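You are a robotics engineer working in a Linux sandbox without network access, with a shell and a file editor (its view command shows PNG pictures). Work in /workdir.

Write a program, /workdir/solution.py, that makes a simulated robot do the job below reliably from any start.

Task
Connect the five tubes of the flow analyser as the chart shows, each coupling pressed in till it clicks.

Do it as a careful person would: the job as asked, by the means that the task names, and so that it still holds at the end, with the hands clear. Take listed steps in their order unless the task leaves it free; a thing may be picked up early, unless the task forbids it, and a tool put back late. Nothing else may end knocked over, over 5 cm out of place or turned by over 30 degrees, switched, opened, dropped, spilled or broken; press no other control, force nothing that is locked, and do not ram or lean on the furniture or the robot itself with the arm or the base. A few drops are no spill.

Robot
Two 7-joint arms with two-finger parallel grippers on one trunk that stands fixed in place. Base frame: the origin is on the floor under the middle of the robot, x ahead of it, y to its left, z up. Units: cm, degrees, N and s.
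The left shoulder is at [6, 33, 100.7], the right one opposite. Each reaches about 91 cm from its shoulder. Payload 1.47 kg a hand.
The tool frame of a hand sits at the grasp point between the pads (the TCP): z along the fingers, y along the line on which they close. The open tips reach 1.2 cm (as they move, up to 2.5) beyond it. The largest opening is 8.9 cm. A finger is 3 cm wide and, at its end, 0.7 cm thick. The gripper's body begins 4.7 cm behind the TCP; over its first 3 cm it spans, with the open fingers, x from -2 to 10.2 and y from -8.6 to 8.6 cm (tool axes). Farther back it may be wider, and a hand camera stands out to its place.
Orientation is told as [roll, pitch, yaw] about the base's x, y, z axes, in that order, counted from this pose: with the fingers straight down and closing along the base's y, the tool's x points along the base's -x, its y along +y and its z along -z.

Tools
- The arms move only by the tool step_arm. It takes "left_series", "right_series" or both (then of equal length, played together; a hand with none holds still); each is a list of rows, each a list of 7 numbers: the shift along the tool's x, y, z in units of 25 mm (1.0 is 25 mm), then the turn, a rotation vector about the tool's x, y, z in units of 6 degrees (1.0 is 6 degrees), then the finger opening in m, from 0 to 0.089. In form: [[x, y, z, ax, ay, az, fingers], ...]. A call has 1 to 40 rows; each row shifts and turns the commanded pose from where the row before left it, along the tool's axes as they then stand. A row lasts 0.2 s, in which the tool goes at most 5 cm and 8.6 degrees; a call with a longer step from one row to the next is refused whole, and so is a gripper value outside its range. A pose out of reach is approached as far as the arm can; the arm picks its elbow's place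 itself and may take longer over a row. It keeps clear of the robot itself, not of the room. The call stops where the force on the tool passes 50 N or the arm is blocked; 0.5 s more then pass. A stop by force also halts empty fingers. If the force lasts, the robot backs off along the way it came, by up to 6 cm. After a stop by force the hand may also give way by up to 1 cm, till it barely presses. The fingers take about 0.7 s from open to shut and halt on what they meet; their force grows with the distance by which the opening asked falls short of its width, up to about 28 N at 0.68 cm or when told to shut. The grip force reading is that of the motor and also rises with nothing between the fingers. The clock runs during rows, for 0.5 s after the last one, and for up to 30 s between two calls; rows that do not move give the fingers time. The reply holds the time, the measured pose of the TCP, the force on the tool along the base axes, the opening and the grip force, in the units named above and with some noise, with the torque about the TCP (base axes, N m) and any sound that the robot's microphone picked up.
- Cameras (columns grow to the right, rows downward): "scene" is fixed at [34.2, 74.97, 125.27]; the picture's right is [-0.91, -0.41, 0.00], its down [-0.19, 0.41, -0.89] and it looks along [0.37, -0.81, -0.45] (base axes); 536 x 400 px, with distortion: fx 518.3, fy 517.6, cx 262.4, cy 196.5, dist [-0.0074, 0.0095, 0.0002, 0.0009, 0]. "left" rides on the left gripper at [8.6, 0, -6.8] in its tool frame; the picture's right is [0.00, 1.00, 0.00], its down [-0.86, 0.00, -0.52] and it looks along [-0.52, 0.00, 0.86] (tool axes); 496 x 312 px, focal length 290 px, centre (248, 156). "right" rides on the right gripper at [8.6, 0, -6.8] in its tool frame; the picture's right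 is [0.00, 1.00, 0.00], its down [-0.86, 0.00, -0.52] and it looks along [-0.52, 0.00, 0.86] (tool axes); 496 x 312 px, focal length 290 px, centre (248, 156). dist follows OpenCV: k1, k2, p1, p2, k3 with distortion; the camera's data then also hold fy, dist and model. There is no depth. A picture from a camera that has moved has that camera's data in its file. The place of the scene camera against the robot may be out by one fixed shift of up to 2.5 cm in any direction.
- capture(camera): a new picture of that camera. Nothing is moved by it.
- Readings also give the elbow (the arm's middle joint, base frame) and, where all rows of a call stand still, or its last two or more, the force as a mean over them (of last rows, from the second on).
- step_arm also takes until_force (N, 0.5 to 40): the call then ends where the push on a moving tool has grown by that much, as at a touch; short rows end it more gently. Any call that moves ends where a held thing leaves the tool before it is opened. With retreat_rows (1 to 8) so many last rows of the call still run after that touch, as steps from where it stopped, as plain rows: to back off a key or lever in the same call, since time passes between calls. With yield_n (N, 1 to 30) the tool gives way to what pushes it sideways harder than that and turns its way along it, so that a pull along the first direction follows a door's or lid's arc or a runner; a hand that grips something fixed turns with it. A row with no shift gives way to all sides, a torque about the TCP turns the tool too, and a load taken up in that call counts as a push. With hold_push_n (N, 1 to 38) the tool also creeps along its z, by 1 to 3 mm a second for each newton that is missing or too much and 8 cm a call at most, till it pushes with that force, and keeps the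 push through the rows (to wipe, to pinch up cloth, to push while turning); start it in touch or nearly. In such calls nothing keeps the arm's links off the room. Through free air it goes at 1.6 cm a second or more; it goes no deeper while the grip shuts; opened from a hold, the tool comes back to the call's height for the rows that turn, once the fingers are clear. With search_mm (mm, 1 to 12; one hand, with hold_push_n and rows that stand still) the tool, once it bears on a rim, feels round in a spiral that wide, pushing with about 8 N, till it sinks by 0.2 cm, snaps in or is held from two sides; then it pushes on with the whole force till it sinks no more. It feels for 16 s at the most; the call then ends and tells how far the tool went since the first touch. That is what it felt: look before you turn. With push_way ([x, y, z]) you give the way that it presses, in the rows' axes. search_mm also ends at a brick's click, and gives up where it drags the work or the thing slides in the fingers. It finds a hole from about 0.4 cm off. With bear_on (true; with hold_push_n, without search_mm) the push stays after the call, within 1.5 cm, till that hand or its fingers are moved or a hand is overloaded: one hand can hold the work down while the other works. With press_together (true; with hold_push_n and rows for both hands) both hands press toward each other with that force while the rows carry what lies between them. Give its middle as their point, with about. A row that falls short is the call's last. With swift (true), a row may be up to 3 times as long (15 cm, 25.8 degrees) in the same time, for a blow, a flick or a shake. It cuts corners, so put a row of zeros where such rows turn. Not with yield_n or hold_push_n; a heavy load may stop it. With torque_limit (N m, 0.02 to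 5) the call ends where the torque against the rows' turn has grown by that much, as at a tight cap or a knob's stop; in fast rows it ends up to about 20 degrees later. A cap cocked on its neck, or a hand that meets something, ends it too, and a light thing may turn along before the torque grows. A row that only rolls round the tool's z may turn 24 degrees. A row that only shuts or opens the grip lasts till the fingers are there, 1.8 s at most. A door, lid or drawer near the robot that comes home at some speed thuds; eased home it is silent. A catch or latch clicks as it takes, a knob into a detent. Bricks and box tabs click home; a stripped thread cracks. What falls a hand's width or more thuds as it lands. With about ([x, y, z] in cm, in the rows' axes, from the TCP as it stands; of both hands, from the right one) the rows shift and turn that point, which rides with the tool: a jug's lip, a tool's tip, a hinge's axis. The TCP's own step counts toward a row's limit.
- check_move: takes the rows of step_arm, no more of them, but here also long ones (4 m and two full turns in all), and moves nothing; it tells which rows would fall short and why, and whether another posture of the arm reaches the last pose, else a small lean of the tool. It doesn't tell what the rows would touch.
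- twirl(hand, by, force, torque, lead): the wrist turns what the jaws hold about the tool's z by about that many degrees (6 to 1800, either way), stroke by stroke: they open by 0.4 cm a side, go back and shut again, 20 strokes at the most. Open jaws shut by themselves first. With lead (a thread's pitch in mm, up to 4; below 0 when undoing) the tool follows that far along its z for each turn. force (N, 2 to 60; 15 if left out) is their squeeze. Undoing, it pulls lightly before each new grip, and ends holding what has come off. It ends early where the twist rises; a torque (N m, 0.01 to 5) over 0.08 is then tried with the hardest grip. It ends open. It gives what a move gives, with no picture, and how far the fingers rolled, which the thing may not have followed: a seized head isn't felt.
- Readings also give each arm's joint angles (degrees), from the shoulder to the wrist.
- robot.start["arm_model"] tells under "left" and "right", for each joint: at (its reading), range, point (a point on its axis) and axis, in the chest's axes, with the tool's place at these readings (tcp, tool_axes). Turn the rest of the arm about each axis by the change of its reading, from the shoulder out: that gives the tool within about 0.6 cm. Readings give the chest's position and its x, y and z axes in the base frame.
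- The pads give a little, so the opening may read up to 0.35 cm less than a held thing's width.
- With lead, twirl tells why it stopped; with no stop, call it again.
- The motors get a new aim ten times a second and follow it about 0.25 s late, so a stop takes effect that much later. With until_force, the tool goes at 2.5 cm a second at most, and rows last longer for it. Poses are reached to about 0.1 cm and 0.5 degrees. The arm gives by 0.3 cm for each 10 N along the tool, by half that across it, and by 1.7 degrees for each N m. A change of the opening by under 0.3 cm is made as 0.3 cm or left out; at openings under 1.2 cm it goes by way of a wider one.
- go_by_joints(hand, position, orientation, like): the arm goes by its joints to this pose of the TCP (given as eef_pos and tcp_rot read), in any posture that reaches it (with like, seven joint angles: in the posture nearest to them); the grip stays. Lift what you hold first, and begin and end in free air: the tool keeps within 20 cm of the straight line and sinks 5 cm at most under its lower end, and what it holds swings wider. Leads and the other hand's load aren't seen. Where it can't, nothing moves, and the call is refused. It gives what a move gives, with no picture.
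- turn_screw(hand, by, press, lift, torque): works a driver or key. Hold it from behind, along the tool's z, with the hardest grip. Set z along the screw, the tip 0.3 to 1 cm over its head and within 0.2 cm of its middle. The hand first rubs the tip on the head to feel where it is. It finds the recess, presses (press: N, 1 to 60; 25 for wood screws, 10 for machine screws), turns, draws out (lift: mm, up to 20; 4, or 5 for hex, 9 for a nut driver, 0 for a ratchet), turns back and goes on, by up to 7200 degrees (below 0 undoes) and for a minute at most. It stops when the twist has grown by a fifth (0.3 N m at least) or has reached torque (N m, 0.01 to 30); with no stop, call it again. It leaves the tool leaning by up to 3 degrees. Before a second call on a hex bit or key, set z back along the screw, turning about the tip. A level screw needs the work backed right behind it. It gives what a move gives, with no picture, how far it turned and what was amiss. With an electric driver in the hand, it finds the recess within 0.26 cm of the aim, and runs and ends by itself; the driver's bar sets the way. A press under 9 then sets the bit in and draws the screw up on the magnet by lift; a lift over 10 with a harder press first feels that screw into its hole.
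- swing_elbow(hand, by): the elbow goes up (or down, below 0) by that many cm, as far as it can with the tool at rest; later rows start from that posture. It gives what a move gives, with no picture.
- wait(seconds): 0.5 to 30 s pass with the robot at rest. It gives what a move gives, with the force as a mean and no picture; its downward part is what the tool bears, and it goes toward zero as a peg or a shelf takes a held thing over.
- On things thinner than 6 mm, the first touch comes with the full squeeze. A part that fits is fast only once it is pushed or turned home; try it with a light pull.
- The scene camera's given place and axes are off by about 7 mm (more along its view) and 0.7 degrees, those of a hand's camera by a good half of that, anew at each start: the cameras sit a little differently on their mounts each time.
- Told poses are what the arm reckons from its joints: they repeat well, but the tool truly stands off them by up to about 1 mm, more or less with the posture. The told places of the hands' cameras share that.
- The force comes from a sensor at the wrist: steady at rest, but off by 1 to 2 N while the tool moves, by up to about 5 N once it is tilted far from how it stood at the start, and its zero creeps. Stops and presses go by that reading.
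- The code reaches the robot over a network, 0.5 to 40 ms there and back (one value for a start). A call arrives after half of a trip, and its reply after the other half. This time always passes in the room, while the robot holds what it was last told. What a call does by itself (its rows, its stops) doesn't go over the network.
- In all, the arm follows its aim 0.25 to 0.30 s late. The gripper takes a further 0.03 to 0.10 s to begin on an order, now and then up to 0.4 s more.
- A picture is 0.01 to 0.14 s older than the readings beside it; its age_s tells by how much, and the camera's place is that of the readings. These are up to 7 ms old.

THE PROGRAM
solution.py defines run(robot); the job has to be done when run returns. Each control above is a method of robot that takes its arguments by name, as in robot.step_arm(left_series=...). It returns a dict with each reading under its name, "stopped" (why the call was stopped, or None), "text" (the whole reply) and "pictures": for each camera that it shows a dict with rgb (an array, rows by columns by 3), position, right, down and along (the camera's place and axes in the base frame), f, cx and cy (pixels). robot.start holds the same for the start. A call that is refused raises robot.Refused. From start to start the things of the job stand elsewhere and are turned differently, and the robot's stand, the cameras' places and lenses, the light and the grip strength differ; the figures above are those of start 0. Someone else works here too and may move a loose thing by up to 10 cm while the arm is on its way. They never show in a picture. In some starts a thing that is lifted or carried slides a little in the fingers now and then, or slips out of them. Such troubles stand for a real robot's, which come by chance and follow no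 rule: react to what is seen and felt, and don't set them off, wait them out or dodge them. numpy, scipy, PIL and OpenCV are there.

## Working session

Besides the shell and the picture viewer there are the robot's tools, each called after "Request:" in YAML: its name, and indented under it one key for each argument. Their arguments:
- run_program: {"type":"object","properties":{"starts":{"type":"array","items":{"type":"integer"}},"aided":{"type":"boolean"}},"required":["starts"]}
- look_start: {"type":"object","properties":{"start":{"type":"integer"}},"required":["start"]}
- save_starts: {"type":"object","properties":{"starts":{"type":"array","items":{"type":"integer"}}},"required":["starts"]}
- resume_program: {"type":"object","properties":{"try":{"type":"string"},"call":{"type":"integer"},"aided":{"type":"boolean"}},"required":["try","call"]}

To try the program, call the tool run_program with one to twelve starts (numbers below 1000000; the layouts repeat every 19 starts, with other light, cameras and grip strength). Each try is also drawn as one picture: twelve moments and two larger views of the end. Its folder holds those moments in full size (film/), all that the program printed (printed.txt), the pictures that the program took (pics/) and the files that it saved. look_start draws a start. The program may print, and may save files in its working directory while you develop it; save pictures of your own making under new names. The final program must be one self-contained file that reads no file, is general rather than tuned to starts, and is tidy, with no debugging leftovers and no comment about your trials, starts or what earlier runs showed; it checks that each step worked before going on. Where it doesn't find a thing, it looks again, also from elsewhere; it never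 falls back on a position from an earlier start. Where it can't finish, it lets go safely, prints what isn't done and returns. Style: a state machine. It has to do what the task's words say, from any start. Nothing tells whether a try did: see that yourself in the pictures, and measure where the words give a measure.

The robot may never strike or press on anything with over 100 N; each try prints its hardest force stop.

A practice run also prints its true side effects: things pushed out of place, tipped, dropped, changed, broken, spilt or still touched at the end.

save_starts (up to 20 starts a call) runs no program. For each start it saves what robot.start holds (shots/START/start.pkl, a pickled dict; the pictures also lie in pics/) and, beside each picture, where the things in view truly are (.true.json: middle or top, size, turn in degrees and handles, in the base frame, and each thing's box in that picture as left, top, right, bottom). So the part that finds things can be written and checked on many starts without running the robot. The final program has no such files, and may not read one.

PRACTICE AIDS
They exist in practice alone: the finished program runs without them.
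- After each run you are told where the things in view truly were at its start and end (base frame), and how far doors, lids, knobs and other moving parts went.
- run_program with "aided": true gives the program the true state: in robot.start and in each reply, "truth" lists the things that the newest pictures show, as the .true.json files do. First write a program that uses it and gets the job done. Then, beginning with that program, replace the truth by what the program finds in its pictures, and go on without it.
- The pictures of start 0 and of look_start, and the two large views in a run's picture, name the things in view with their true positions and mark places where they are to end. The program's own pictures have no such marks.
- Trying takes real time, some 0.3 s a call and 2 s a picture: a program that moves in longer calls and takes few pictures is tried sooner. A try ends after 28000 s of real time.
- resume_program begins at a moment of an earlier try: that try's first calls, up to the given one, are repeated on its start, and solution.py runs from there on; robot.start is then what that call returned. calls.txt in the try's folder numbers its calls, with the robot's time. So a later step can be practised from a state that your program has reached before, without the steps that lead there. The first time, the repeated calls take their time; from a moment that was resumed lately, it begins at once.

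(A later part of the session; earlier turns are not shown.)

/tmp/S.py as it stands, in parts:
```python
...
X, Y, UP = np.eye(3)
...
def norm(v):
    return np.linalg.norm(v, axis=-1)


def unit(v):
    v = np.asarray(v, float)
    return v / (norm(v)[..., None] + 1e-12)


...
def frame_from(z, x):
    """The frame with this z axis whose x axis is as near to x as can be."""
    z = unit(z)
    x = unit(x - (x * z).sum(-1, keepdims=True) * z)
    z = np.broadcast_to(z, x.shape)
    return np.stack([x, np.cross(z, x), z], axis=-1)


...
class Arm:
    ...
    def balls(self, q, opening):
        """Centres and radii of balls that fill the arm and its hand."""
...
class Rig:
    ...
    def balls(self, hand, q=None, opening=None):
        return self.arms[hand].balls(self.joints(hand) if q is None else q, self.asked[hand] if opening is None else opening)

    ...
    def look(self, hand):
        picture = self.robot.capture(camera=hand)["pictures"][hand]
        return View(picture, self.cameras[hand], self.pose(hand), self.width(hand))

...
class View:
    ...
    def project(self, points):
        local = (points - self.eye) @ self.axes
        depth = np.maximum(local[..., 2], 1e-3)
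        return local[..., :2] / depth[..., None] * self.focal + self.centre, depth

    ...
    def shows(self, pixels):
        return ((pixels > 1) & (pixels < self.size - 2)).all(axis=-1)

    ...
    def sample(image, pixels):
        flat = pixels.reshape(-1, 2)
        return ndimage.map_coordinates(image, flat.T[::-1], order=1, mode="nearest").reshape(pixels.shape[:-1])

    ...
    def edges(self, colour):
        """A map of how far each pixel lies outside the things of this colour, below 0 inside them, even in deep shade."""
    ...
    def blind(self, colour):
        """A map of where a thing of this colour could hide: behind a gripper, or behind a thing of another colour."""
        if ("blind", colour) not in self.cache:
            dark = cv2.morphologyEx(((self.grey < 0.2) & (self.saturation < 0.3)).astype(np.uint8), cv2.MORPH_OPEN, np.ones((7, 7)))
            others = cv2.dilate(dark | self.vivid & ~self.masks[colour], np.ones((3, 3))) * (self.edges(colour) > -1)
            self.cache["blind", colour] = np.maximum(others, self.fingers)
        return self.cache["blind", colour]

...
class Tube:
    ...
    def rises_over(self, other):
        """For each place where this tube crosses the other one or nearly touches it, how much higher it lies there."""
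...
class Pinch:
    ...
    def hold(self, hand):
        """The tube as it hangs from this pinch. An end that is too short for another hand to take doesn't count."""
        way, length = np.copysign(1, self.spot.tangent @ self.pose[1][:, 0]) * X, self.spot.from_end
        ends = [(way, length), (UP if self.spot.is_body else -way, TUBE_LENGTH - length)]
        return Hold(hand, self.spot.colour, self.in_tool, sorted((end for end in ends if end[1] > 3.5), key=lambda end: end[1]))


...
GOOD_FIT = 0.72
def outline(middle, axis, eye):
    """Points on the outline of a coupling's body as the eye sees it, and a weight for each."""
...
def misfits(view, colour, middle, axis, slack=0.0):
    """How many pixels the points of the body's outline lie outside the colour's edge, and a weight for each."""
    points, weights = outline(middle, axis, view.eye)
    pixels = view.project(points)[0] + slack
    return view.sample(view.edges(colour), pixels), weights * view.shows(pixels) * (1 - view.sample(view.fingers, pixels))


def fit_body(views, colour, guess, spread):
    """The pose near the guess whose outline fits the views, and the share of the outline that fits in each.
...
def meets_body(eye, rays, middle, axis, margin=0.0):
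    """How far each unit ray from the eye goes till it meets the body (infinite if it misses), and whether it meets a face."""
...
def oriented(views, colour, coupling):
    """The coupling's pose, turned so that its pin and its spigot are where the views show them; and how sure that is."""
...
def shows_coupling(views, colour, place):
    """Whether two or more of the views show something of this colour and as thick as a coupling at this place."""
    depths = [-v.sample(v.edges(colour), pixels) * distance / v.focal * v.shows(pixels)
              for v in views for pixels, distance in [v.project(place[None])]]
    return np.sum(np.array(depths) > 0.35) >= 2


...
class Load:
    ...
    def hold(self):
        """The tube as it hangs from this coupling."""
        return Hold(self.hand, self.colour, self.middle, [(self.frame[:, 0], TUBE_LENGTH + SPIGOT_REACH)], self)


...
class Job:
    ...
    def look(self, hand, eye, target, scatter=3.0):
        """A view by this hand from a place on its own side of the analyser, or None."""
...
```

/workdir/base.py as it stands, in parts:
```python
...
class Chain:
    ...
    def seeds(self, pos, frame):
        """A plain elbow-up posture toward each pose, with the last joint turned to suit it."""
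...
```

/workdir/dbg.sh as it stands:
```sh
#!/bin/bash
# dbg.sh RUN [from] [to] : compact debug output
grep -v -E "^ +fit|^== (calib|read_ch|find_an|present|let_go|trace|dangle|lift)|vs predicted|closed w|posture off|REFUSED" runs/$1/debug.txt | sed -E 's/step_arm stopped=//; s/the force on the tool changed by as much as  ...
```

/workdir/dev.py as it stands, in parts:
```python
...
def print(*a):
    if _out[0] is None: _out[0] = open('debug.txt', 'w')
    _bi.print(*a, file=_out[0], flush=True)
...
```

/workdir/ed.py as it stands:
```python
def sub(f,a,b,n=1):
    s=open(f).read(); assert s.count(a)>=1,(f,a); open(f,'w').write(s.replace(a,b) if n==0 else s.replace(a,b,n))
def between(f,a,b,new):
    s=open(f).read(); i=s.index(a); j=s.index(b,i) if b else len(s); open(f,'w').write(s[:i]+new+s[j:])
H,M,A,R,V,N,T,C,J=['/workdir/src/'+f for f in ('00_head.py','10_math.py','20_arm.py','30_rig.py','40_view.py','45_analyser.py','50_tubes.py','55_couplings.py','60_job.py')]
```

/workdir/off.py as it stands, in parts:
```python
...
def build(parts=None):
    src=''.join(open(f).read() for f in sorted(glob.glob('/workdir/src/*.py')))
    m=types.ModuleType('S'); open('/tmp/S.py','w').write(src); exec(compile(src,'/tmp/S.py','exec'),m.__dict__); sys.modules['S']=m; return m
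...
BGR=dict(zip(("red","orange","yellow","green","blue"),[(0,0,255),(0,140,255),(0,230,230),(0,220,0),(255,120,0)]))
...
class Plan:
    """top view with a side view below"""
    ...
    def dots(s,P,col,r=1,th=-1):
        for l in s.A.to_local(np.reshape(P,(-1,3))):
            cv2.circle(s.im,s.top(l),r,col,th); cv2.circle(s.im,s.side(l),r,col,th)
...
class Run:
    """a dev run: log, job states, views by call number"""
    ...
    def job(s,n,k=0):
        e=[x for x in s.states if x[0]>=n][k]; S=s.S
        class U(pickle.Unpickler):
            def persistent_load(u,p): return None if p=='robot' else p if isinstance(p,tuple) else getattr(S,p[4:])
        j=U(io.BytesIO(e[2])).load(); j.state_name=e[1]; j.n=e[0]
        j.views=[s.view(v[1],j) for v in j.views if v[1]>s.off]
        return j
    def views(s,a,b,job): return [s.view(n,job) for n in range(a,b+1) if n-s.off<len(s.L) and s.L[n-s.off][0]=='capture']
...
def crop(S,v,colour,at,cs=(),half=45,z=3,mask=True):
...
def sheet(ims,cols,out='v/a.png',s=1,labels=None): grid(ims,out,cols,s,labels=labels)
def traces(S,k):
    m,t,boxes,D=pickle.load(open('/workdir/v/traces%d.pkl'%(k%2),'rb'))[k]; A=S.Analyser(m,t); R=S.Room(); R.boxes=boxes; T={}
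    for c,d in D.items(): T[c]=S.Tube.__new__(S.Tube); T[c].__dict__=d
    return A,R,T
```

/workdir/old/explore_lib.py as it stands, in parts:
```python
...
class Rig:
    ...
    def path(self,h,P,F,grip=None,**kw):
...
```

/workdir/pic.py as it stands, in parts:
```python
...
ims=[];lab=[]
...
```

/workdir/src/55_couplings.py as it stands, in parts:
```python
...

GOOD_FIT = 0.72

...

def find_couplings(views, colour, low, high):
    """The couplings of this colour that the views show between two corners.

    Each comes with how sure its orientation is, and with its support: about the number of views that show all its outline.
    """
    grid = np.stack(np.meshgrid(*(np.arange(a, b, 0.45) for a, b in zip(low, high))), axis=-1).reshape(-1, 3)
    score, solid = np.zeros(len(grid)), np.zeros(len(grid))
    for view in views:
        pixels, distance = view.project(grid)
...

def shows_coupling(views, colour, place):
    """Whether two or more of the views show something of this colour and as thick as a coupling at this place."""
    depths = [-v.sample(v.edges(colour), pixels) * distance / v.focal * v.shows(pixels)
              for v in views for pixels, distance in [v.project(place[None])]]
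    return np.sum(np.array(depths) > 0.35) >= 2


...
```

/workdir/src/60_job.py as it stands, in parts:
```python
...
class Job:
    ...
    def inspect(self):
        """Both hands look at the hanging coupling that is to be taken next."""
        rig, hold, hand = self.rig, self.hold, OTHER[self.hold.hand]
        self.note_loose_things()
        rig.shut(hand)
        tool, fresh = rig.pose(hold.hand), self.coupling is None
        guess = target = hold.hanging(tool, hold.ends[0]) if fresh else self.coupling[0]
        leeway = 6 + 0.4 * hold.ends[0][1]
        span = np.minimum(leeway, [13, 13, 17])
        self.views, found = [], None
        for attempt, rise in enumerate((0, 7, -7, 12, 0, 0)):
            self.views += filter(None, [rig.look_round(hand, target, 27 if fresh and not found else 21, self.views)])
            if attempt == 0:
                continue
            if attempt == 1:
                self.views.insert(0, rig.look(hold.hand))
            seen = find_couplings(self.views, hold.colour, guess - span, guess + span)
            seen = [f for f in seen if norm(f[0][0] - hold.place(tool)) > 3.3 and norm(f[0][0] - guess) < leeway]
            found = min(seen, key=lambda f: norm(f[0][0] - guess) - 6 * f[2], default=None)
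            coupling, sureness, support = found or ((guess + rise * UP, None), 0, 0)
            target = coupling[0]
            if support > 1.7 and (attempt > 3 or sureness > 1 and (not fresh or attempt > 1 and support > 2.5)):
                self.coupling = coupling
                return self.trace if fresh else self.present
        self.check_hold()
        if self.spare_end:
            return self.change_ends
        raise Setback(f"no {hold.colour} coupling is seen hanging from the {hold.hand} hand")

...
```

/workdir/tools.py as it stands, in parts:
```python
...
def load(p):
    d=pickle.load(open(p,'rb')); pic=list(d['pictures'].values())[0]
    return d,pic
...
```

```bash
cd /workdir && python3 - <<'E'
from ed import *
between(C,"def find_couplings(","def shows_coupling(",'''def best_body(views, colour, seeds):
    """The body near these points that matches the views best, and the share of its outline that fits in each."""
    random, patches = np.random.default_rng(0), []
    for view in views:
        rays = unit(seeds.mean(axis=0) + random.uniform(-2.4, 2.4, (600, 3)) - view.eye)
        pixels, _ = view.project(view.eye + rays)
        inside = -view.sample(view.edges(colour), pixels) * norm(seeds[0] - view.eye) / view.focal
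        patches.append(rays[view.shows(pixels) & (inside > 0.33)][:30])

    def mismatch(middles, axes):
        """Low if the outlines follow the colour's edge and leave none of its thick patches uncovered."""
        cost = 0.0
        for view, rays in zip(views, patches):
            off, weights = misfits(view, colour, middles, axes)
            off *= norm(middles - view.eye)[:, None] / view.focal
            cost += (weights * np.interp(off, [-0.4, 0, 0.4], [0, -1, 0.7])).sum(axis=1)
            cost += COVER * np.isinf(meets_body(view.eye, rays, middles[:, None], axes[:, None], -0.15)[0]).sum(axis=1)
        return cost

    middles, axes = random.choice(seeds, 1500) + random.normal(0, 0.15, (1500, 3)), unit(random.normal(0, 1, (1500, 3)))
    for spread in (0.25, 0.15):
        best = np.repeat(np.argsort(mismatch(middles, axes))[:40], 20)
        middles, axes = (part[best] + random.normal(0, spread, (800, 3)) for part in (middles, axes))
        axes = unit(axes)
    cost, fits = mismatch(middles, axes), []
    while len(fits) < 2 and cost.min() < np.inf and not any(np.all(shares > GOOD_FIT) for _, shares in fits):
        best = cost.argmin()
        cost[(np.abs(axes @ axes[best]) > 0.9) & (norm(middles - middles[best]) < 0.8)] = np.inf
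        fits.append(fit_body(views, colour, (middles[best], frame_from(axes[best], UP)), [1, 1, 1, 0.5, 0.5]))
    return min(fits, key=lambda fit: mismatch(fit[0][0][None], fit[0][1][None, :, 2]) - 20 * fit[1].sum())


def find_couplings(views, colour, low, high):
    """The couplings of this colour that the views show between two corners.

    Each comes with how sure its orientation is, and with its support: about the number of views that show all its outline.
    """
    grid = np.stack(np.meshgrid(*(np.arange(a, b, 0.45) for a, b in zip(low, high))), axis=-1).reshape(-1, 3)
    score, solid = np.zeros(len(grid)), np.zeros(len(grid))
    for view in views:
        pixels, distance = view.project(grid)
        inside = -view.sample(view.edges(colour), pixels) * distance / view.focal
        shown = view.shows(pixels) & (view.sample(view.blind(colour), pixels) < 0.5)
        score += np.interp(inside, [-0.3, 0.3, 0.65, 1.0, 1.5], [-0.6, 0, 1, 1, 0]) * shown
        solid += shown & (inside > 0.4) & (inside < 1.3)
        hopeful = score > -0.7
        grid, score, solid = grid[hopeful], score[hopeful], solid[hopeful]
    grid, score = (part[(solid >= 2) & (score > 0.8)] for part in (grid, score))
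    found = []
    for _ in range(4):
        if not len(grid):
            break
        apart = norm(grid - grid[score.argmax()])
        coupling, shares = best_body(views, colour, grid[(apart < 1.7) & (score > 0.6 * score.max())])
        spent = apart < 1.2
        if np.sort(shares)[-2] > 0.5 and shares.sum() > 1.25:
            found.append((*oriented(views, colour, coupling), shares.sum()))
            spent |= norm(grid - coupling[0]) < 2.2
        grid, score = grid[~spent], score[~spent]
    return found


''')
sub(C,"GOOD_FIT = 0.72","GOOD_FIT, COVER = 0.72, 0.8")
E
export OMP_NUM_THREADS=1; (python3 t_find.py 0 > /tmp/f0.txt 2>&1 &  python3 t_find.py 1 > /tmp/f1.txt 2>&1; wait); cat /tmp/f0.txt /tmp/f1.txt
```

```text
019_39_352 y  - - - - -
019_42_340 g  BAD(e1.2 a150)1.8/0.6 2.4/1.6 2.6/1.3 3.3/2.2 4.2/2.5
020_57_376 g  - - - - -
020_63_170 y  BAD(e1.0 a1)1.8/0.9 2.7/1.4
3 n 49 good 43 bad 2 support good [1.78 2.36 2.58] bad [1.77 1.81] time 0.5
4 n 28 good 25 bad 0 support good [2.45 2.69 3.4 ] bad [] time 0.7
5 n 9 good 7 bad 0 support good [2.36 2.85 3.88] bad [] time 0.8
019_39_046 r  - - - -
019_39_159 b  BAD(e1.2 a16)2.1/1.6 2.8/1.2
019_42_171 y prior - - -
020_59_523 y  BAD(e0.7 a2)1.8/0.6 BAD(e0.8 a14)2.0/0.6 3.2/2.0
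020_59_558 y  - BAD(e1.2 a66)2.1/0.0 2.8/3.9
020_63_256 y  - BAD(e0.6 a7)2.0/2.8 2.2/2.9 2.9/3.6
020_63_278 y prior BAD(e0.7 a1)2.4/3.8
3 n 49 good 39 bad 4 support good [1.87 2.09 2.38] bad [1.3  1.75 2.1  2.38] time 0.6
4 n 33 good 26 bad 3 support good [2.64 2.9  3.04] bad [2.   2.05 2.14] time 0.9
5 n 9 good 7 bad 0 support good [2.39 2.91 3.05] bad [] time 1.1
```

View /workdir/v/a1.png

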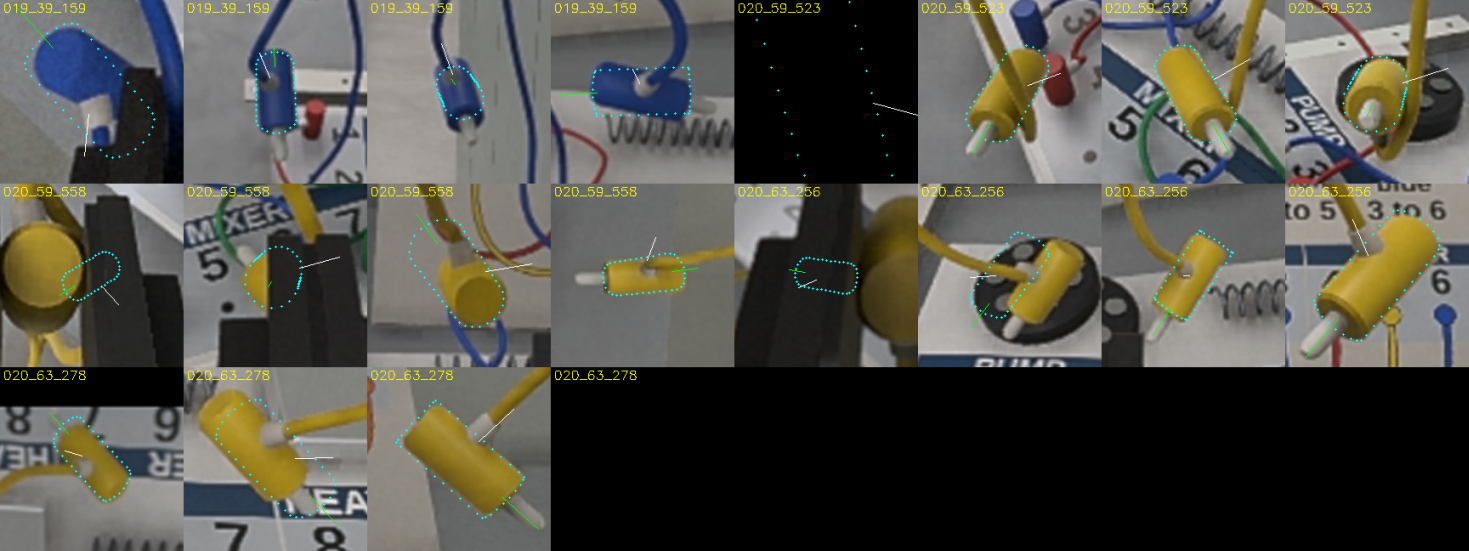

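```bash
cd /workdir && cat > t_mov.py <<'E'
from off import *
S=build(); out=[]
for f in sorted(glob.glob('v/cases/*.pkl')):
    c=types.SimpleNamespace(**pickle.load(open(f,'rb'))); P=[]
    for n,h,p,st,t in c.raw[:c.count]:
        T=[np.array(x['centre']) for x in (t or []) if x['name']==c.colour+' coupling' and np.linalg.norm(np.array(x['centre'])-c.place)>3]
        P.append((min(T,key=lambda x:np.linalg.norm(x-c.guess)) if T else None,st['t']))
    Q=[p for p in P if p[0] is not None]
    if len(Q)<2: continue
    d=[np.linalg.norm(p[0]-Q[-1][0]) for p in Q]
    if max(d)>0.3: print(os.path.basename(f)[:-4],c.colour[0],'L%.0f'%c.length,'prior' if c.prior else '',np.round(d,1),np.round([p[1]-P[0][1] for p in Q],0))
    out.append(max(d))
print(len(out),np.percentile(out,[25,50,75,90]))
E
python3 t_mov.py
```

```text
019_42_103 b L31 prior [0.9 0.  0. ] [0. 3. 3.]
019_42_228 y L31  [1.8 0.  0.  0. ] [ 0.  5.  5. 13.]
020_59_167 g L23 prior [0.6 0.1 0.1 0. ] [ 0. 10. 10. 14.]
020_59_318 o L31  [0.6 0.  0.  0. ] [0. 2. 2. 4.]
020_59_432 b L31  [0.3 0.2 0.2 0. ] [0. 2. 2. 5.]
020_59_558 y L31  [0.8 0.1 0.1 0.  0. ] [ 0.  3.  3. 10. 13.]
020_63_256 y L31  [1.6 0.5 0.5 0.1 0.1 0. ] [ 0.  2.  2.  7. 17. 20.]
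020_63_278 y L31 prior [0.6 0.  0. ] [0. 2. 2.]
98 [0.   0.   0.1  0.17]
```

```bash
cd /workdir && python3 - <<'E'
from ed import *
sub(C,"GOOD_FIT, COVER = 0.72, 0.8","GOOD_FIT = 0.72")
sub(C,"cost += COVER * np","cost += 0.8 * np")
sub(J,'''                self.views.insert(0, rig.look(hold.hand))
''','''                self.views.append(rig.look(hold.hand))
            if attempt == 3:
                self.views = self.views[1:]  # The coupling may still have been swinging in the first view.
''')
sub(J,"if support > 1.7 and (attempt > 3 or sureness > 1 and (not fresh or attempt > 1 and support > 2.5)):","if support > (2.4 if attempt < 5 else 1.9) and (attempt > 3 or sureness > 1) and attempt > fresh:")
E
./dbg.sh 020_start63
```

```text
survey [19] t24 | seated []
pinch [43] t43 | pinch blue left at [-0.0 35.2 -2.9 ] cost 0.7 from_end 6.5 tilt 0
inspect [54] t85 | at [-1.4 4.0 34.2] p0.5 s0.7 L6.5 v4
take [66] t96 | slid 0.3 | port 6 right s 43- 
hand_over [75] t110
inspect [79] t126 | at [-1.7 6.5 11.1] p0.0 s1. L31.4 v5 |SETBACK the red tube hangs on the blue one
recover [91] t141
survey [95] t182 | seated []
pinch [122] t209 | pinch yellow left at [10.1 42.6 -4.5] cost 3.4 from_end 7.6 tilt 33 |SETBACK the left hand closed on nothing, or on more than the yellow tube
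recover [133] t232
survey [133] t232 | seated []
pinch [158] t255 | pinch yellow left at [11.1 45.4 -3.7] cost 4.2 from_end 10.6 tilt 32
inspect [170] t294 | at [-2.5 2.1 18.8] p-0.0 s1. L10.6 v4 | P5.4 r-85
inspect [182] t312 | at [5.0 4.6 25.1] p0.1 s0.9 L10.6 v4 | P5.0 r-155
inspect [194] t337 | at [-3.5 16.0 19.2] p-0.3 s0.9 L10.6 v3 | P5.5 r108
inspect [202] t355 | at [3.8 14.6 17.6] p-0.1 s0.9 L10.6 v3
take [207] t360
try_again [213] t370
inspect [215] t377 | at [3.8 14.5 17.6] p-0.1 s0.9 L10.6 v4
change_ends [225] t394
inspect [225] t394 | at [-1.7 10.7 8.9] p0.4 s0.8 L19.4 v4 | P5.1 r19
inspect [236] t421 | at [-0.2 2.9 16.0] p0.5 s0.8 L19.4 v3
take [242] t428 | slid 0.0 | port 5 right s 32- 
hand_over [251] t441
inspect [256] t463 | at [-0.1 9.8 13.5] p-0.5 s0.8 L31.4 v6 | P8.6 r-139
inspect [271] t500 | at [-0.9 0.8 11.5] p-0.6 s0.7 L31.4 v3 | P7.0 r-1
inspect [278] t512 | at [-1.1 -4.3 11.3] p-0.6 s0.7 L31.4 v3 | P6.2 r228
inspect [286] t531 | at [3.3 11.5 12.5] p-0.6 s0.8 L31.4 v3
take [291] t536
try_again [296] t545
inspect [297] t548 | at [3.3 11.5 12.7 ] p-0.6 s0.8 L31.4 v4
take [308] t562 | slid 0.1 | port 2 left s 20+ 
carry [317] t574
plug [318] t588 | slid 0.1 | [322] snap | port 2 left s 20+ way 0
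leave [322] t596
carry [326] t606
plug [327] t611 | slid 0.0 | [331] snap | port 5 right s 32- way 172
leave [331] t618
survey [334] t627 | seated [2, 5]
pinch [352] t645 | pinch red right at [7.1 -23.0 1.6] cost 1.0 from_end 6.5 tilt 26
inspect [363] t678 | at [-0.8 8.9 33.4 ] p-0.2 s0.0 L6.5 v4 | P5.0 r-50
inspect [376] t703 | at [-2.2 18.1 31.0] p0.0 s-0.1 L6.5 v4
take [384] t711 | slid 0.1 | port 1 left s 43+ 
hand_over [393] t726
inspect [397] t744 | at [-2.8 7.7 14.2] p-0.9 s-0.0 L31.4 v4
take [405] t752 | slid 0.0 | port 4 right s 43+ 
carry [415] t769
plug [416] t782 | slid 0.1 | [420] snap | port 4 right s 43+ way -1
leave [420] t790
carry [424] t800
plug [425] t804 | slid 0.1 | [429] went: [-0.0, 0.1, -0.7] | slid 0.1 | slid 0.1 | [438] snap | port 1 left s 45+ way -30
leave [438] t826
survey [441] t835 | seated [1, 2, 4, 5]
pinch [460] t855 | pinch orange right at [2.1 -25.6 0.7] cost 0.9 from_end 4.8 tilt 14
inspect [471] t890 | at [2.5 -4.8 33.0] p0.0 s0.7 L4.8 v5 |SETBACK the green tube hangs on the orange one
recover [484] t906
survey [488] t943 | seated [1, 2, 4, 5]
pinch [516] t972 | pinch green right at [0.1 -41.5 -3.0] cost 2.1 from_end 5.6 tilt 17
inspect [527] t1012 | at [-1.1 -6.9 35.9] p-0.2 s0.9 L5.6 v6 |SETBACK the orange tube hangs on the green one
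recover [539] t1027
survey [543] t1065 | seated [1, 2, 4, 5]
pinch [574] t1105 | pinch orange right at [15.6 -35.3 -0.6] cost 1.5 from_end 6.4 tilt 29
inspect [584] t1142 | at [0.3 -14.5 27.5] p-0.4 s0.7 L6.4 v4
```

```bash
cd /workdir && cat dev.py; cat pic.py calls.py
```

```text
# ======== DEV ========
import pickle as _pk, time as _time, sys as _sys, os as _os, traceback as _tb, builtins as _bi, copy as _copy, io as _io
np.set_printoptions(precision=2, suppress=True, linewidth=200)
_out = [None]
def print(*a):
    if _out[0] is None: _out[0] = open('debug.txt', 'w')
    _bi.print(*a, file=_out[0], flush=True)
class _Log:
    def __init__(self, robot, n=0):
        self.r = robot; self.start = robot.start; self.Refused = robot.Refused; self.n = n; self.t0 = _time.time()
        self.f = open('log.pkl', 'wb'); _pk.dump(('start', {}, robot.start), self.f); self.t = robot.start.get('t', 0); self.truth = None
    def __getattr__(self, name):
        fn = getattr(self.r, name)
        def call(**kw):
            self.n += 1
            try:
                rep = fn(**kw)
            except self.Refused as e:
                _pk.dump((name, kw, 'REFUSED ' + str(e)), self.f); self.f.flush()
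                print('   [%d] %s REFUSED %s' % (self.n, name, str(e)[:100])); raise
            _pk.dump((name, kw, rep), self.f); self.f.flush()
            self.t = rep.get('t', self.t); self.truth = rep.get('truth', self.truth)
            if name == 'go_by_joints':
                d = np.array(rep[kw['hand'] + '_joint angles']) - kw['like']
                if np.abs(d).max() > 12: print('   [%d] posture off' % self.n, d.round())
            if rep.get('stopped') or rep.get('heard') or 'out of reach' in rep.get('text', ''):
                print('   [%d] t%.0f %s stopped=%s heard=%s %s' % (self.n, self.t, name, str(rep.get('stopped'))[11:90], rep.get('heard'), 'OUT OF REACH' if 'out of reach' in rep.get('text', '') else ''), rep.get('right the tool went', ''), *[l for l in rep.get('text', '').split('\n') if 'first touch' in l])
            return rep
        return call
class _P(_pk.Pickler):
    def persistent_id(self, o):
        if isinstance(o, _Log): return 'robot'
        if isinstance(o, type) and globals().get(o.__name__) is o: return 'cls:' + o.__name__
        if isinstance(o, View): return ('view', o.n)
class _U(_pk.Unpickler):
    def persistent_load(self, p):
        if p == 'robot': return self.robot
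        if isinstance(p, tuple): return p
        return globals()[p[4:]]
_look = Rig.look
def _look2(self, hand):
    v = _look(self, hand); v.n = self.robot.n; v.truth = self.robot.truth; return v
Rig.look = _look2
def _true(job, c):
    T = [t for t in (job.rig.robot.truth or []) if t['name'] == job_colour(job) + ' coupling']
    if not T: return ''
    t = min(T, key=lambda t: norm(np.array(t['centre']) - c[0]))
    mid = np.array(t['centre']) - 0.3 * c[1][:, 0] - 0.62 * c[1][:, 2]
    return 'err %s tilt %.0f/%s yaw %.0f/%s' % ((c[0] - mid) @ c[1], np.degrees(np.arccos(-c[1][2, 2])), t.get('tilt'), np.degrees(bearing(c[1][:, 1])) % 180, t.get('yaw'))
def job_colour(job): return (job.load or job.hold).colour
_fit = fit_body
def fit_body(views, colour, guess, spread):
    c, s = _fit(views, colour, guess, spread)
    if 0.2 < spread[0] < 1: print('     fit', s, 'moved', (c[0] - guess[0]) @ guess[1], np.degrees(turn_between(guess[1], c[1]) @ guess[1]).round())
    return c, s
_meas = Load.measure
def _meas2(self, view, random, least):
    r = _meas(self, view, random, least); print('     slid %.2f' % r); return r
Load.measure = _meas2
_ta = Job.try_again
_close = Job.close_on
def _close2(self, hand, p):
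    print('     pinch', p.spot.colour, hand, 'at', self.analyser.to_local(p.spot.point), 'cost %.1f from_end %.1f tilt %.0f' % (p.cost, p.spot.from_end, np.degrees(np.arccos(-p.pose[1][2, 2]))), p.in_tool)
    try: _close(self, hand, p)
    finally: print('     closed w', self.rig.width(hand), 'off', (self.rig.pose(hand)[0] - p.pose[0]) @ p.pose[1])
Job.close_on = _close2
_pres = Job.presentation
def _pres2(self, s):
    r = _pres(self, s)
    print('     presentation', r[0], *(() if r[0] == np.inf else ('roll %.0f' % np.degrees(r[2]), 'fingers', r[1][1][:, 2], 'to', self.analyser.to_local(r[3][0]), 'pin', r[3][1][:, 2])))
    return r
Job.presentation = _pres2
def _run(self, state=None):
    state = state or self.find_analyser; log = self.rig.robot; f = open('states.pkl', 'wb'); t0 = _time.time()
    while state:
        b = _io.BytesIO(); _P(b).dump(self); _pk.dump((log.n, state.__name__, b.getvalue()), f); f.flush()
        print('== %s [%d] t%.0f real%.0f' % (state.__name__, log.n, log.t, _time.time() - t0))
        name = state.__name__
        if name == _STOP or log.t > _TMAX: break
        try:
            before = self.coupling
            state = state()
            if name == 'inspect' and self.coupling is not None:
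                if before is not None: print('     vs predicted', self.coupling[0] - before[0], np.degrees(turn_between(before[1], self.coupling[1])).round(), 'views', len(self.views))
                tool = self.rig.pose(self.hold.hand); c = self.coupling
                print('     at', self.analyser.to_local(c[0]), 'pin', c[1][:, 2], 'spigot', c[1][:, 0], 'vs hang', c[0] - self.hold.hanging(tool, self.hold.ends[0]), 'len %.1f' % self.hold.ends[0][1], _true(self, c), 'views', len(self.views))
            if name in ('take', 'plug') and self.load:
                port = self.port_of(self.load.colour, self.load.hand); cc = self.load.coupling(self.rig.pose(self.load.hand))
                print('     port', port + 1, self.load.hand, 'in hand', self.load.middle, 'slant %.0f%s' % (np.degrees(np.arctan2(-self.load.frame[0, 2], self.load.frame[2, 2])), '+' if self.load.frame[0, 0] > 0 else '-'), 'way %.0f' % np.degrees(bearing(cc[1][:, 0])) if name == 'plug' else '', 'w', self.rig.width(self.load.hand), 'at', self.analyser.to_local(cc[0]) - PORTS[port])
            if name == 'survey': print('     seated', sorted(k + 1 for k in self.seated), {c: (len(t.points), len(t.bodies)) for c, t in self.tubes.items()})
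        except Setback as setback:
            print('SETBACK', setback); _bi.print('t%.0f' % log.t, setback); self.setbacks += 1; state = self.recover
            if self.setbacks > _SETBACKS: break
    _bi.print('seated', len(self.seated), 'setbacks', self.setbacks, 't', round(log.t))
def run(robot):
    try:
        if _RESUME:
            import base64, zlib
            n, name, blob = _pk.loads(zlib.decompress(base64.b64decode(_RESUME))); log = _Log(robot, n)
            u = _U(_io.BytesIO(blob)); u.robot = log; job = u.load(); job.views = []
            if 'left_eef_pos' in robot.start: job.rig.state = robot.start
            _run(job, getattr(job, name))
        else: _run(Job(_Log(robot)))
    except Exception:
        print(_tb.format_exc()); _bi.print(_tb.format_exc()[-600:])
# pic.py RUN a b [cols] [scale]: pictures of calls a..b, or a list a,b,c
from off import *
d=sorted(glob.glob('/workdir/runs/%s*'%sys.argv[1]))[0]; L=readlog(d)
if ',' in sys.argv[2]: ns=[int(x) for x in sys.argv[2].split(',') if x]; rest=sys.argv[3:]
else: ns=range(int(sys.argv[2]),int(sys.argv[3])+1); rest=sys.argv[4:]
ims=[];lab=[]
for n in ns:
    if n<len(L) and L[n][0]=='capture':
        h=L[n][1]['camera']; im=L[n][2]['pictures'][h]['rgb'][...,::-1]; ims.append((255*(im/255.)**0.75).astype(np.uint8)); lab.append('%d %s'%(n,h[0]))
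grid(ims,'v/a.png',int(rest[0]) if rest else 3,float(rest[1]) if len(rest)>1 else 1,labels=lab); print(lab)
from off import *
S=build(); R=Run(S,sys.argv[1]); j=R.job(int(sys.argv[2])); A=j.analyser
for n in range(int(sys.argv[2]),int(sys.argv[3])+1):
    nm,kw,rep=R.L[n]
    if isinstance(rep,str) or nm=='capture': print(n,nm,kw.get('camera','REF')); continue
    hs=[h for h in S.HANDS if h+'_series' in kw or kw.get('hand')==h]
    print(n,nm[:4],'t%.0f'%rep['t'],*['%s %s F%s w%.2f'%(h[0],A.to_local(np.array(rep[h+'_eef_pos'])).round(1),np.array(rep[h+'_contact_force']),rep[h+'_gripper_width']) for h in hs],kw.get('until_force',''),'STOP'*bool(rep['stopped']),rep.get('heard') or '')
```

```bash
cd /workdir && python3 pic.py 020_start63 55,57,80,82,83,85,87,89,474,476,477,479,481,483,530,532,533,535 4 0.75; python3 calls.py 020_start63 207 215;  python3 calls.py 020_start63 291 297; grep -n -A3 "== take \[207\]\|== take \[291\]" runs/020_start63/debug.txt; grep -A4 "== take" runs/020_start59/debug.txt | grep -B4 try_again; ls runs/020_start63 runs/020_start63/film
```

```text
['82 l', '85 r', '87 l', '476 l', '479 r', '532 r', '535 l']
207 capture left
208 step t362 r [-2.3  1.1 16.7] F[-0.9 -0.6 -0.3] w4.21   
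209 go_b t364 r [-7.1 -1.4 12.2] F[-0.3  0.1 -0.4] w4.21   
210 go_b t366 r [ -4.4 -10.3   7.7] F[0.2 0.  0. ] w4.21   
211 go_b t368 r [-7.7  6.1 19.5] F[-0.5 -0.2 -0.2] w4.21   
212 step t370 r [-7.8  6.  19.5] F[-0.7 -0.8 -0.2] w4.21   
213 capture right
214 step t374 r [-14.9   0.7  20.4] F[-0.9 -0.1 -0.1] w4.21 4  
215 step t377 r [-16.7   3.4  20.8] F[-0.4 -0.2  0.1] w4.21   
291 capture right
292 step t538 l [-8.   6.1 16.7] F[-0.6  0.7 -0.3] w4.18   
293 go_b t542 l [-3.5 37.3  7.9] F[-0.3  0.2 -0.2] w4.18   
294 go_b t545 l [ 1.2 14.6 27.5] F[-0.5  0.2 -0.3] w4.18   
295 step t545 l [ 1.2 14.7 27.5] F[-0.2  0.1 -0.3] w4.18   
296 capture left
297 step t548 l [ 1.  16.6 30.7] F[-0.3 -0.1 -0.1] w4.18 4  
66:== take [207] t360 real1191
67-     fit [0.71 1.   1.   0.28] moved [ 0.01 -0.02  0.01] [ 0. -0. -0.]
68-== try_again [213] t370 real1231
69-== inspect [215] t377 real1256
--
110:== take [291] t536 real1837
111-     fit [0.97 1.   1.   0.35] moved [-0.06  0.08  0.02] [-1. -0.  0.]
112-== try_again [296] t545 real1860
113-== inspect [297] t548 real1868
--
== take [184] t365 real1187
     fit [0.9  0.82 0.85 0.5 ] moved [-0.05 -0.01  0.05] [-1. -2.  0.]
     fit [0.85 0.85 0.82 0.55 0.28] moved [0.01 0.15 0.04] [-0.  0.  0.]
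== try_again [190] t376 real1230
--
     port 6 right in hand [-0.29 -0.    2.25] slant 49+  w 1.48 at [-2.14  4.02 27.65]
--
== take [447] t868 real2948
     fit [0.88 0.62 0.93 0.12] moved [-0.   -0.05 -0.  ] [-2. -1. -0.]
== try_again [453] t878 real2977
runs/020_start63:
calls.txt
debug.txt
film
film.png
log.pkl
pics
printed.txt
solution.py
states.pkl

runs/020_start63/film:
00_0s.png
01_36s.png
02_85s.png
03_126s.png
04_199s.png
05_289s.png
06_370s.png
07_513s.png
08_711s.png
09_886s.png
10_1041s.png
11_1157s.png
```

View /workdir/v/a.png

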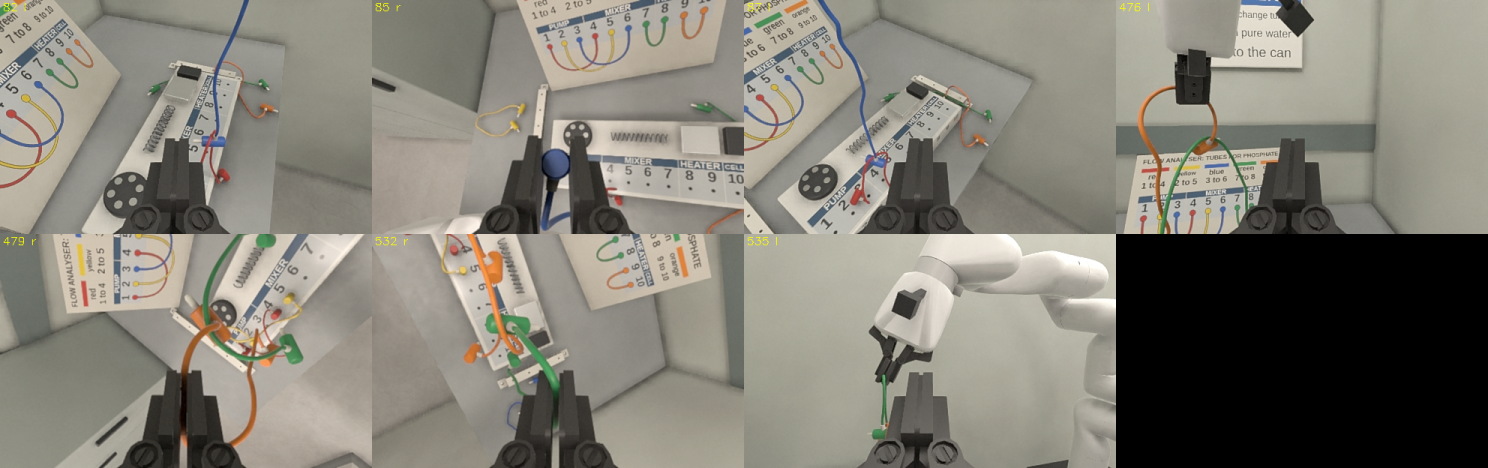

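```bash
cd /workdir && cat > t_cross.py <<'E'
from off import *
S=build()
for k in range(19):
    A,R,T=traces(S,k); o=[]
    for a,b in S.itertools.combinations(S.COLOURS,2):
        r=T[a].rises_over(T[b]) if len(T[a].balls()) and len(T[b].balls()) else []
        if len(r): o.append('%s/%s %s'%(a[0],b[0],np.round(r,1)))
    print(k,' '.join(o))
E
python3 t_cross.py; python3 pic.py 020_start63 20,21,22,23,24,25,26,27,28,29,30,31,32,33,34,35,36,37,38,39,40,41,42,43 4 0.8
```

```text
0 
1 r/y [-0.] r/b [ 0.  -0.8]
2 o/y [-0.4] o/g [-0.7] y/b [-4.4 -2.2]
3 
4 r/y [-0.9]
5 r/y [-0.3  1.3]
6 r/b [-3.] o/g [4.1]
7 
8 y/b [-0.7 -1.4 -1.2]
9 r/y [-0.1]
10 
11 y/b [-3.1 -0.5 -3.6]
12 
13 
14 
15 r/y [-1.1 -3.7  0.7 -4.5 -2.2] g/b [-0.6]
16 y/b [3.1]
17 r/b [1.1] y/b [-0.5 -0.   0.9 -1. ]
18 r/y [4.2 3.4] r/b [-0.5] o/g [0.3] y/b [0.2]
['21 l', '23 l', '25 l', '27 l', '29 l', '31 l', '33 r', '35 r', '37 r', '39 r', '41 r', '43 r']
```

View /workdir/v/a.png

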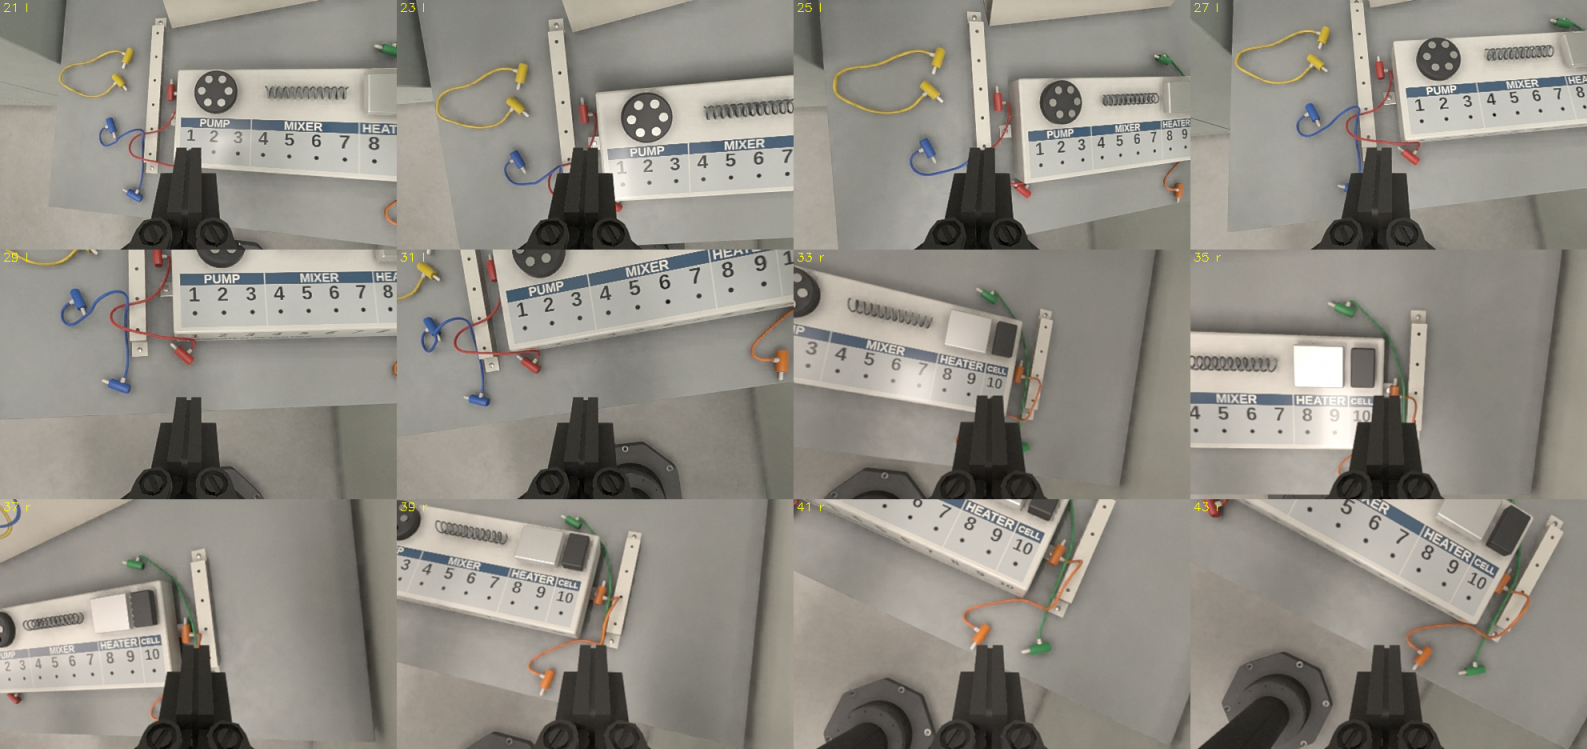

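```bash
cd /workdir && python3 - <<'E'
from off import *
S=build(); R=Run(S,'020_start63'); ims=[]
for a,b in ((20,43),(95,122),(488,516),(543,574)):
    j=R.job(b); V=R.views(a,b,j); A=j.analyser
    P=Plan(A,S,-52,50,7,-16,28,10)
    for c,t in j.tubes.items():
        P.dots(t.points,BGR[c],1); P.dots(t.body_points,BGR[c],3)
    ims.append(P.im)
    print(b,[(x[0],y[0],np.round(r,1)) for x,y in S.itertools.combinations(S.COLOURS,2) for r in [j.tubes[x].rises_over(j.tubes[y])] if len(r)])
sheet(ims,2,'v/b.png')
E
python3 pic.py 020_start63 505,506,507,508,509,510,511,512,560,561,562,563,564,565,566,567 4 0.8
```

```text
43 [('r', 'b', array([-2.9, -1.3])), ('o', 'g', array([4.5, 0.3]))]
122 [('r', 'o', array([-0.1])), ('r', 'g', array([0.2, 4.9])), ('r', 'b', array([-0.1])), ('o', 'g', array([4.4]))]
516 [('r', 'o', array([-0.3,  0. ])), ('r', 'y', array([1.9])), ('r', 'b', array([0.7])), ('o', 'y', array([0.1])), ('o', 'g', array([-1.1])), ('o', 'b', array([4.8, 0.3, 0.9])), ('y', 'g', array([-0.3])), ('g', 'b', array([1.7]))]
574 [('r', 'y', array([2.])), ('o', 'g', array([1.])), ('g', 'b', array([0.6, 1.9]))]
['505 r', '508 r', '510 r', '512 r', '561 r', '565 r', '567 r']
```

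View /workdir/v/b.png

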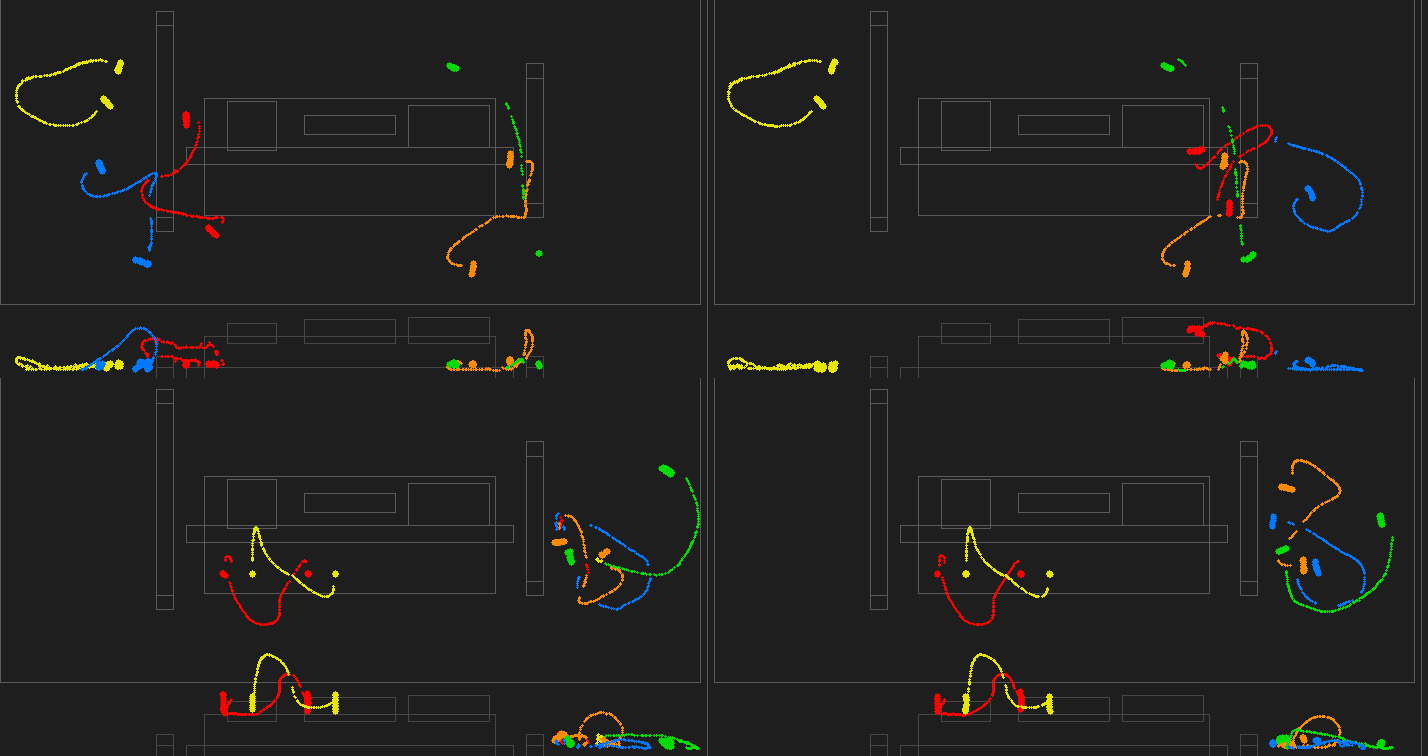

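View /workdir/v/a.png

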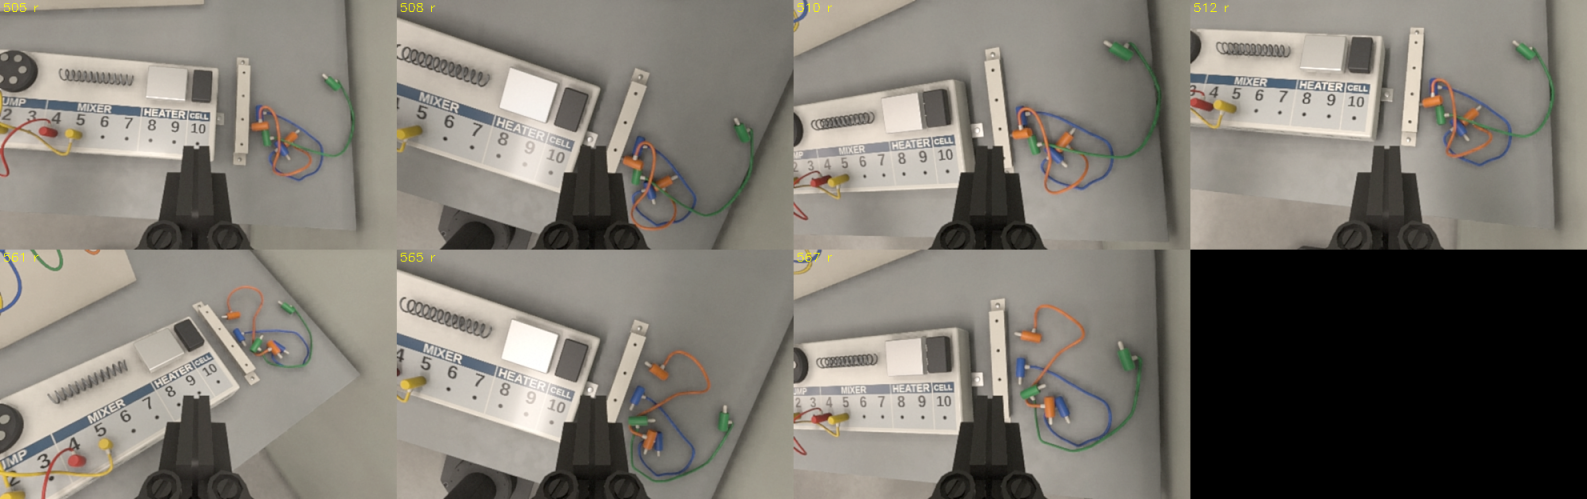

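```bash
cd /workdir && python3 - <<'E'
from off import *
S=build(); ims=[]; lab=[]
for name,n0,ns in (('020_start63',207,[213]),('020_start63',291,[296]),('020_start59',184,[188,190]),('020_start59',447,[453])):
    R=Run(S,name); j=R.job(n0,[x[1] for x in R.states if x[0]>=n0].index('take'))
    for n in ns:
        v=R.view(n,j); ims.append(crop(S,v,j.hold.colour,j.coupling[0],[j.coupling],half=70,z=2)); lab.append('%s %d'%(name[-2:],n))
sheet(ims,5,'v/a.png',1,lab)
E
python3 calls.py 020_start63 424 441;  python3 calls.py 020_start59 347 357
```

```text
424 go_b t800 r [-23.4 -18.9  33.5] F[ 0.  -0.3 -0.2] w2.38   
425 step t804 l [-1.2 18.6  8.7] F[-0.7  0.  -0.3] w1.48   
426 capture left
427 step t806 l [-1.1 18.7  5.6] F[-0.6  0.1 -0.3] w1.48 5  
428 step t808 l [-1.1 18.6  4.8] F[-0.7  0.4  0. ] w1.48 3 STOP 
429 step t812 l [-1.1 18.7  3.5] F[-2.7  0.3  2.5] w1.48  STOP 
430 step t813 l [-0.9 18.6  3.3] F[-16.2   4.1  34.6] w1.48   
431 step t816 l [-0.8 18.5  3.5] F[ 1.3 -1.4 -1. ] w1.48 7.0 STOP 
432 capture left
433 step t817 l [-0.9 18.5  3.8] F[-1.2 -1.   4.8] w1.48 5 STOP 
434 step t820 l [-1.  18.6  6.5] F[-0.8  0.2 -0.7] w1.48 7.0  
435 capture left
436 step t821 l [-1.  18.6  5.3] F[-0.8  0.  -0.5] w1.48 5  
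437 step t823 l [-1.1 18.6  4.4] F[-0.7 -0.2  0.3] w1.48 3 STOP 
438 step t826 l [-1.  18.6  3.3] F[-0.9 -0.1  2.6] w1.48  STOP snap
439 step t828 l [-0.9 18.6  3.1] F[-0.6  0.   0. ] w2.27   
440 step t829 l [-2.9 19.7  5.1] F[-0.5  0.1 -0.2] w2.27 5  
441 step t835 l [-10.5  24.3  13.2] F[-0.4  0.2 -0.2] w2.27 4  
347 step t690 l [-3.  -5.  19.3] F[-0.9 -0.7  0.1] w1.48 r [  0.4 -19.7   8.2] F[1.4 0.  0.4] w1.52 9.0  
348 capture right
349 step t692 r [  0.4 -19.9   5.3] F[1.2 0.1 0.6] w1.52 5  
350 step t694 r [  0.4 -19.8   4.2] F[ 0.7 -0.2  0.9] w1.48 3 STOP 
351 step t698 r [  0.5 -20.    2.6] F[ 1.6 -0.5  1.9] w1.48  STOP snap
352 step t700 r [  0.5 -20.    2.6] F[ 2.4 -0.3  3. ] w2.24   
353 step t702 r [  1.1 -22.1   3.5] F[ 1.3 -0.6  0. ] w2.28 5 STOP 
354 go_b t704 r [ -5.8 -17.4  27.1] F[ 1.2 -0.5  0.2] w2.28   
355 go_b t707 r [-23.2 -22.8  34.2] F[ 0.5 -0.1 -0.1] w2.28   
356 step t710 l [ -1.4 -13.7   8.5] F[-0.9 -0.7  0.8] w1.48   
357 capture left
```

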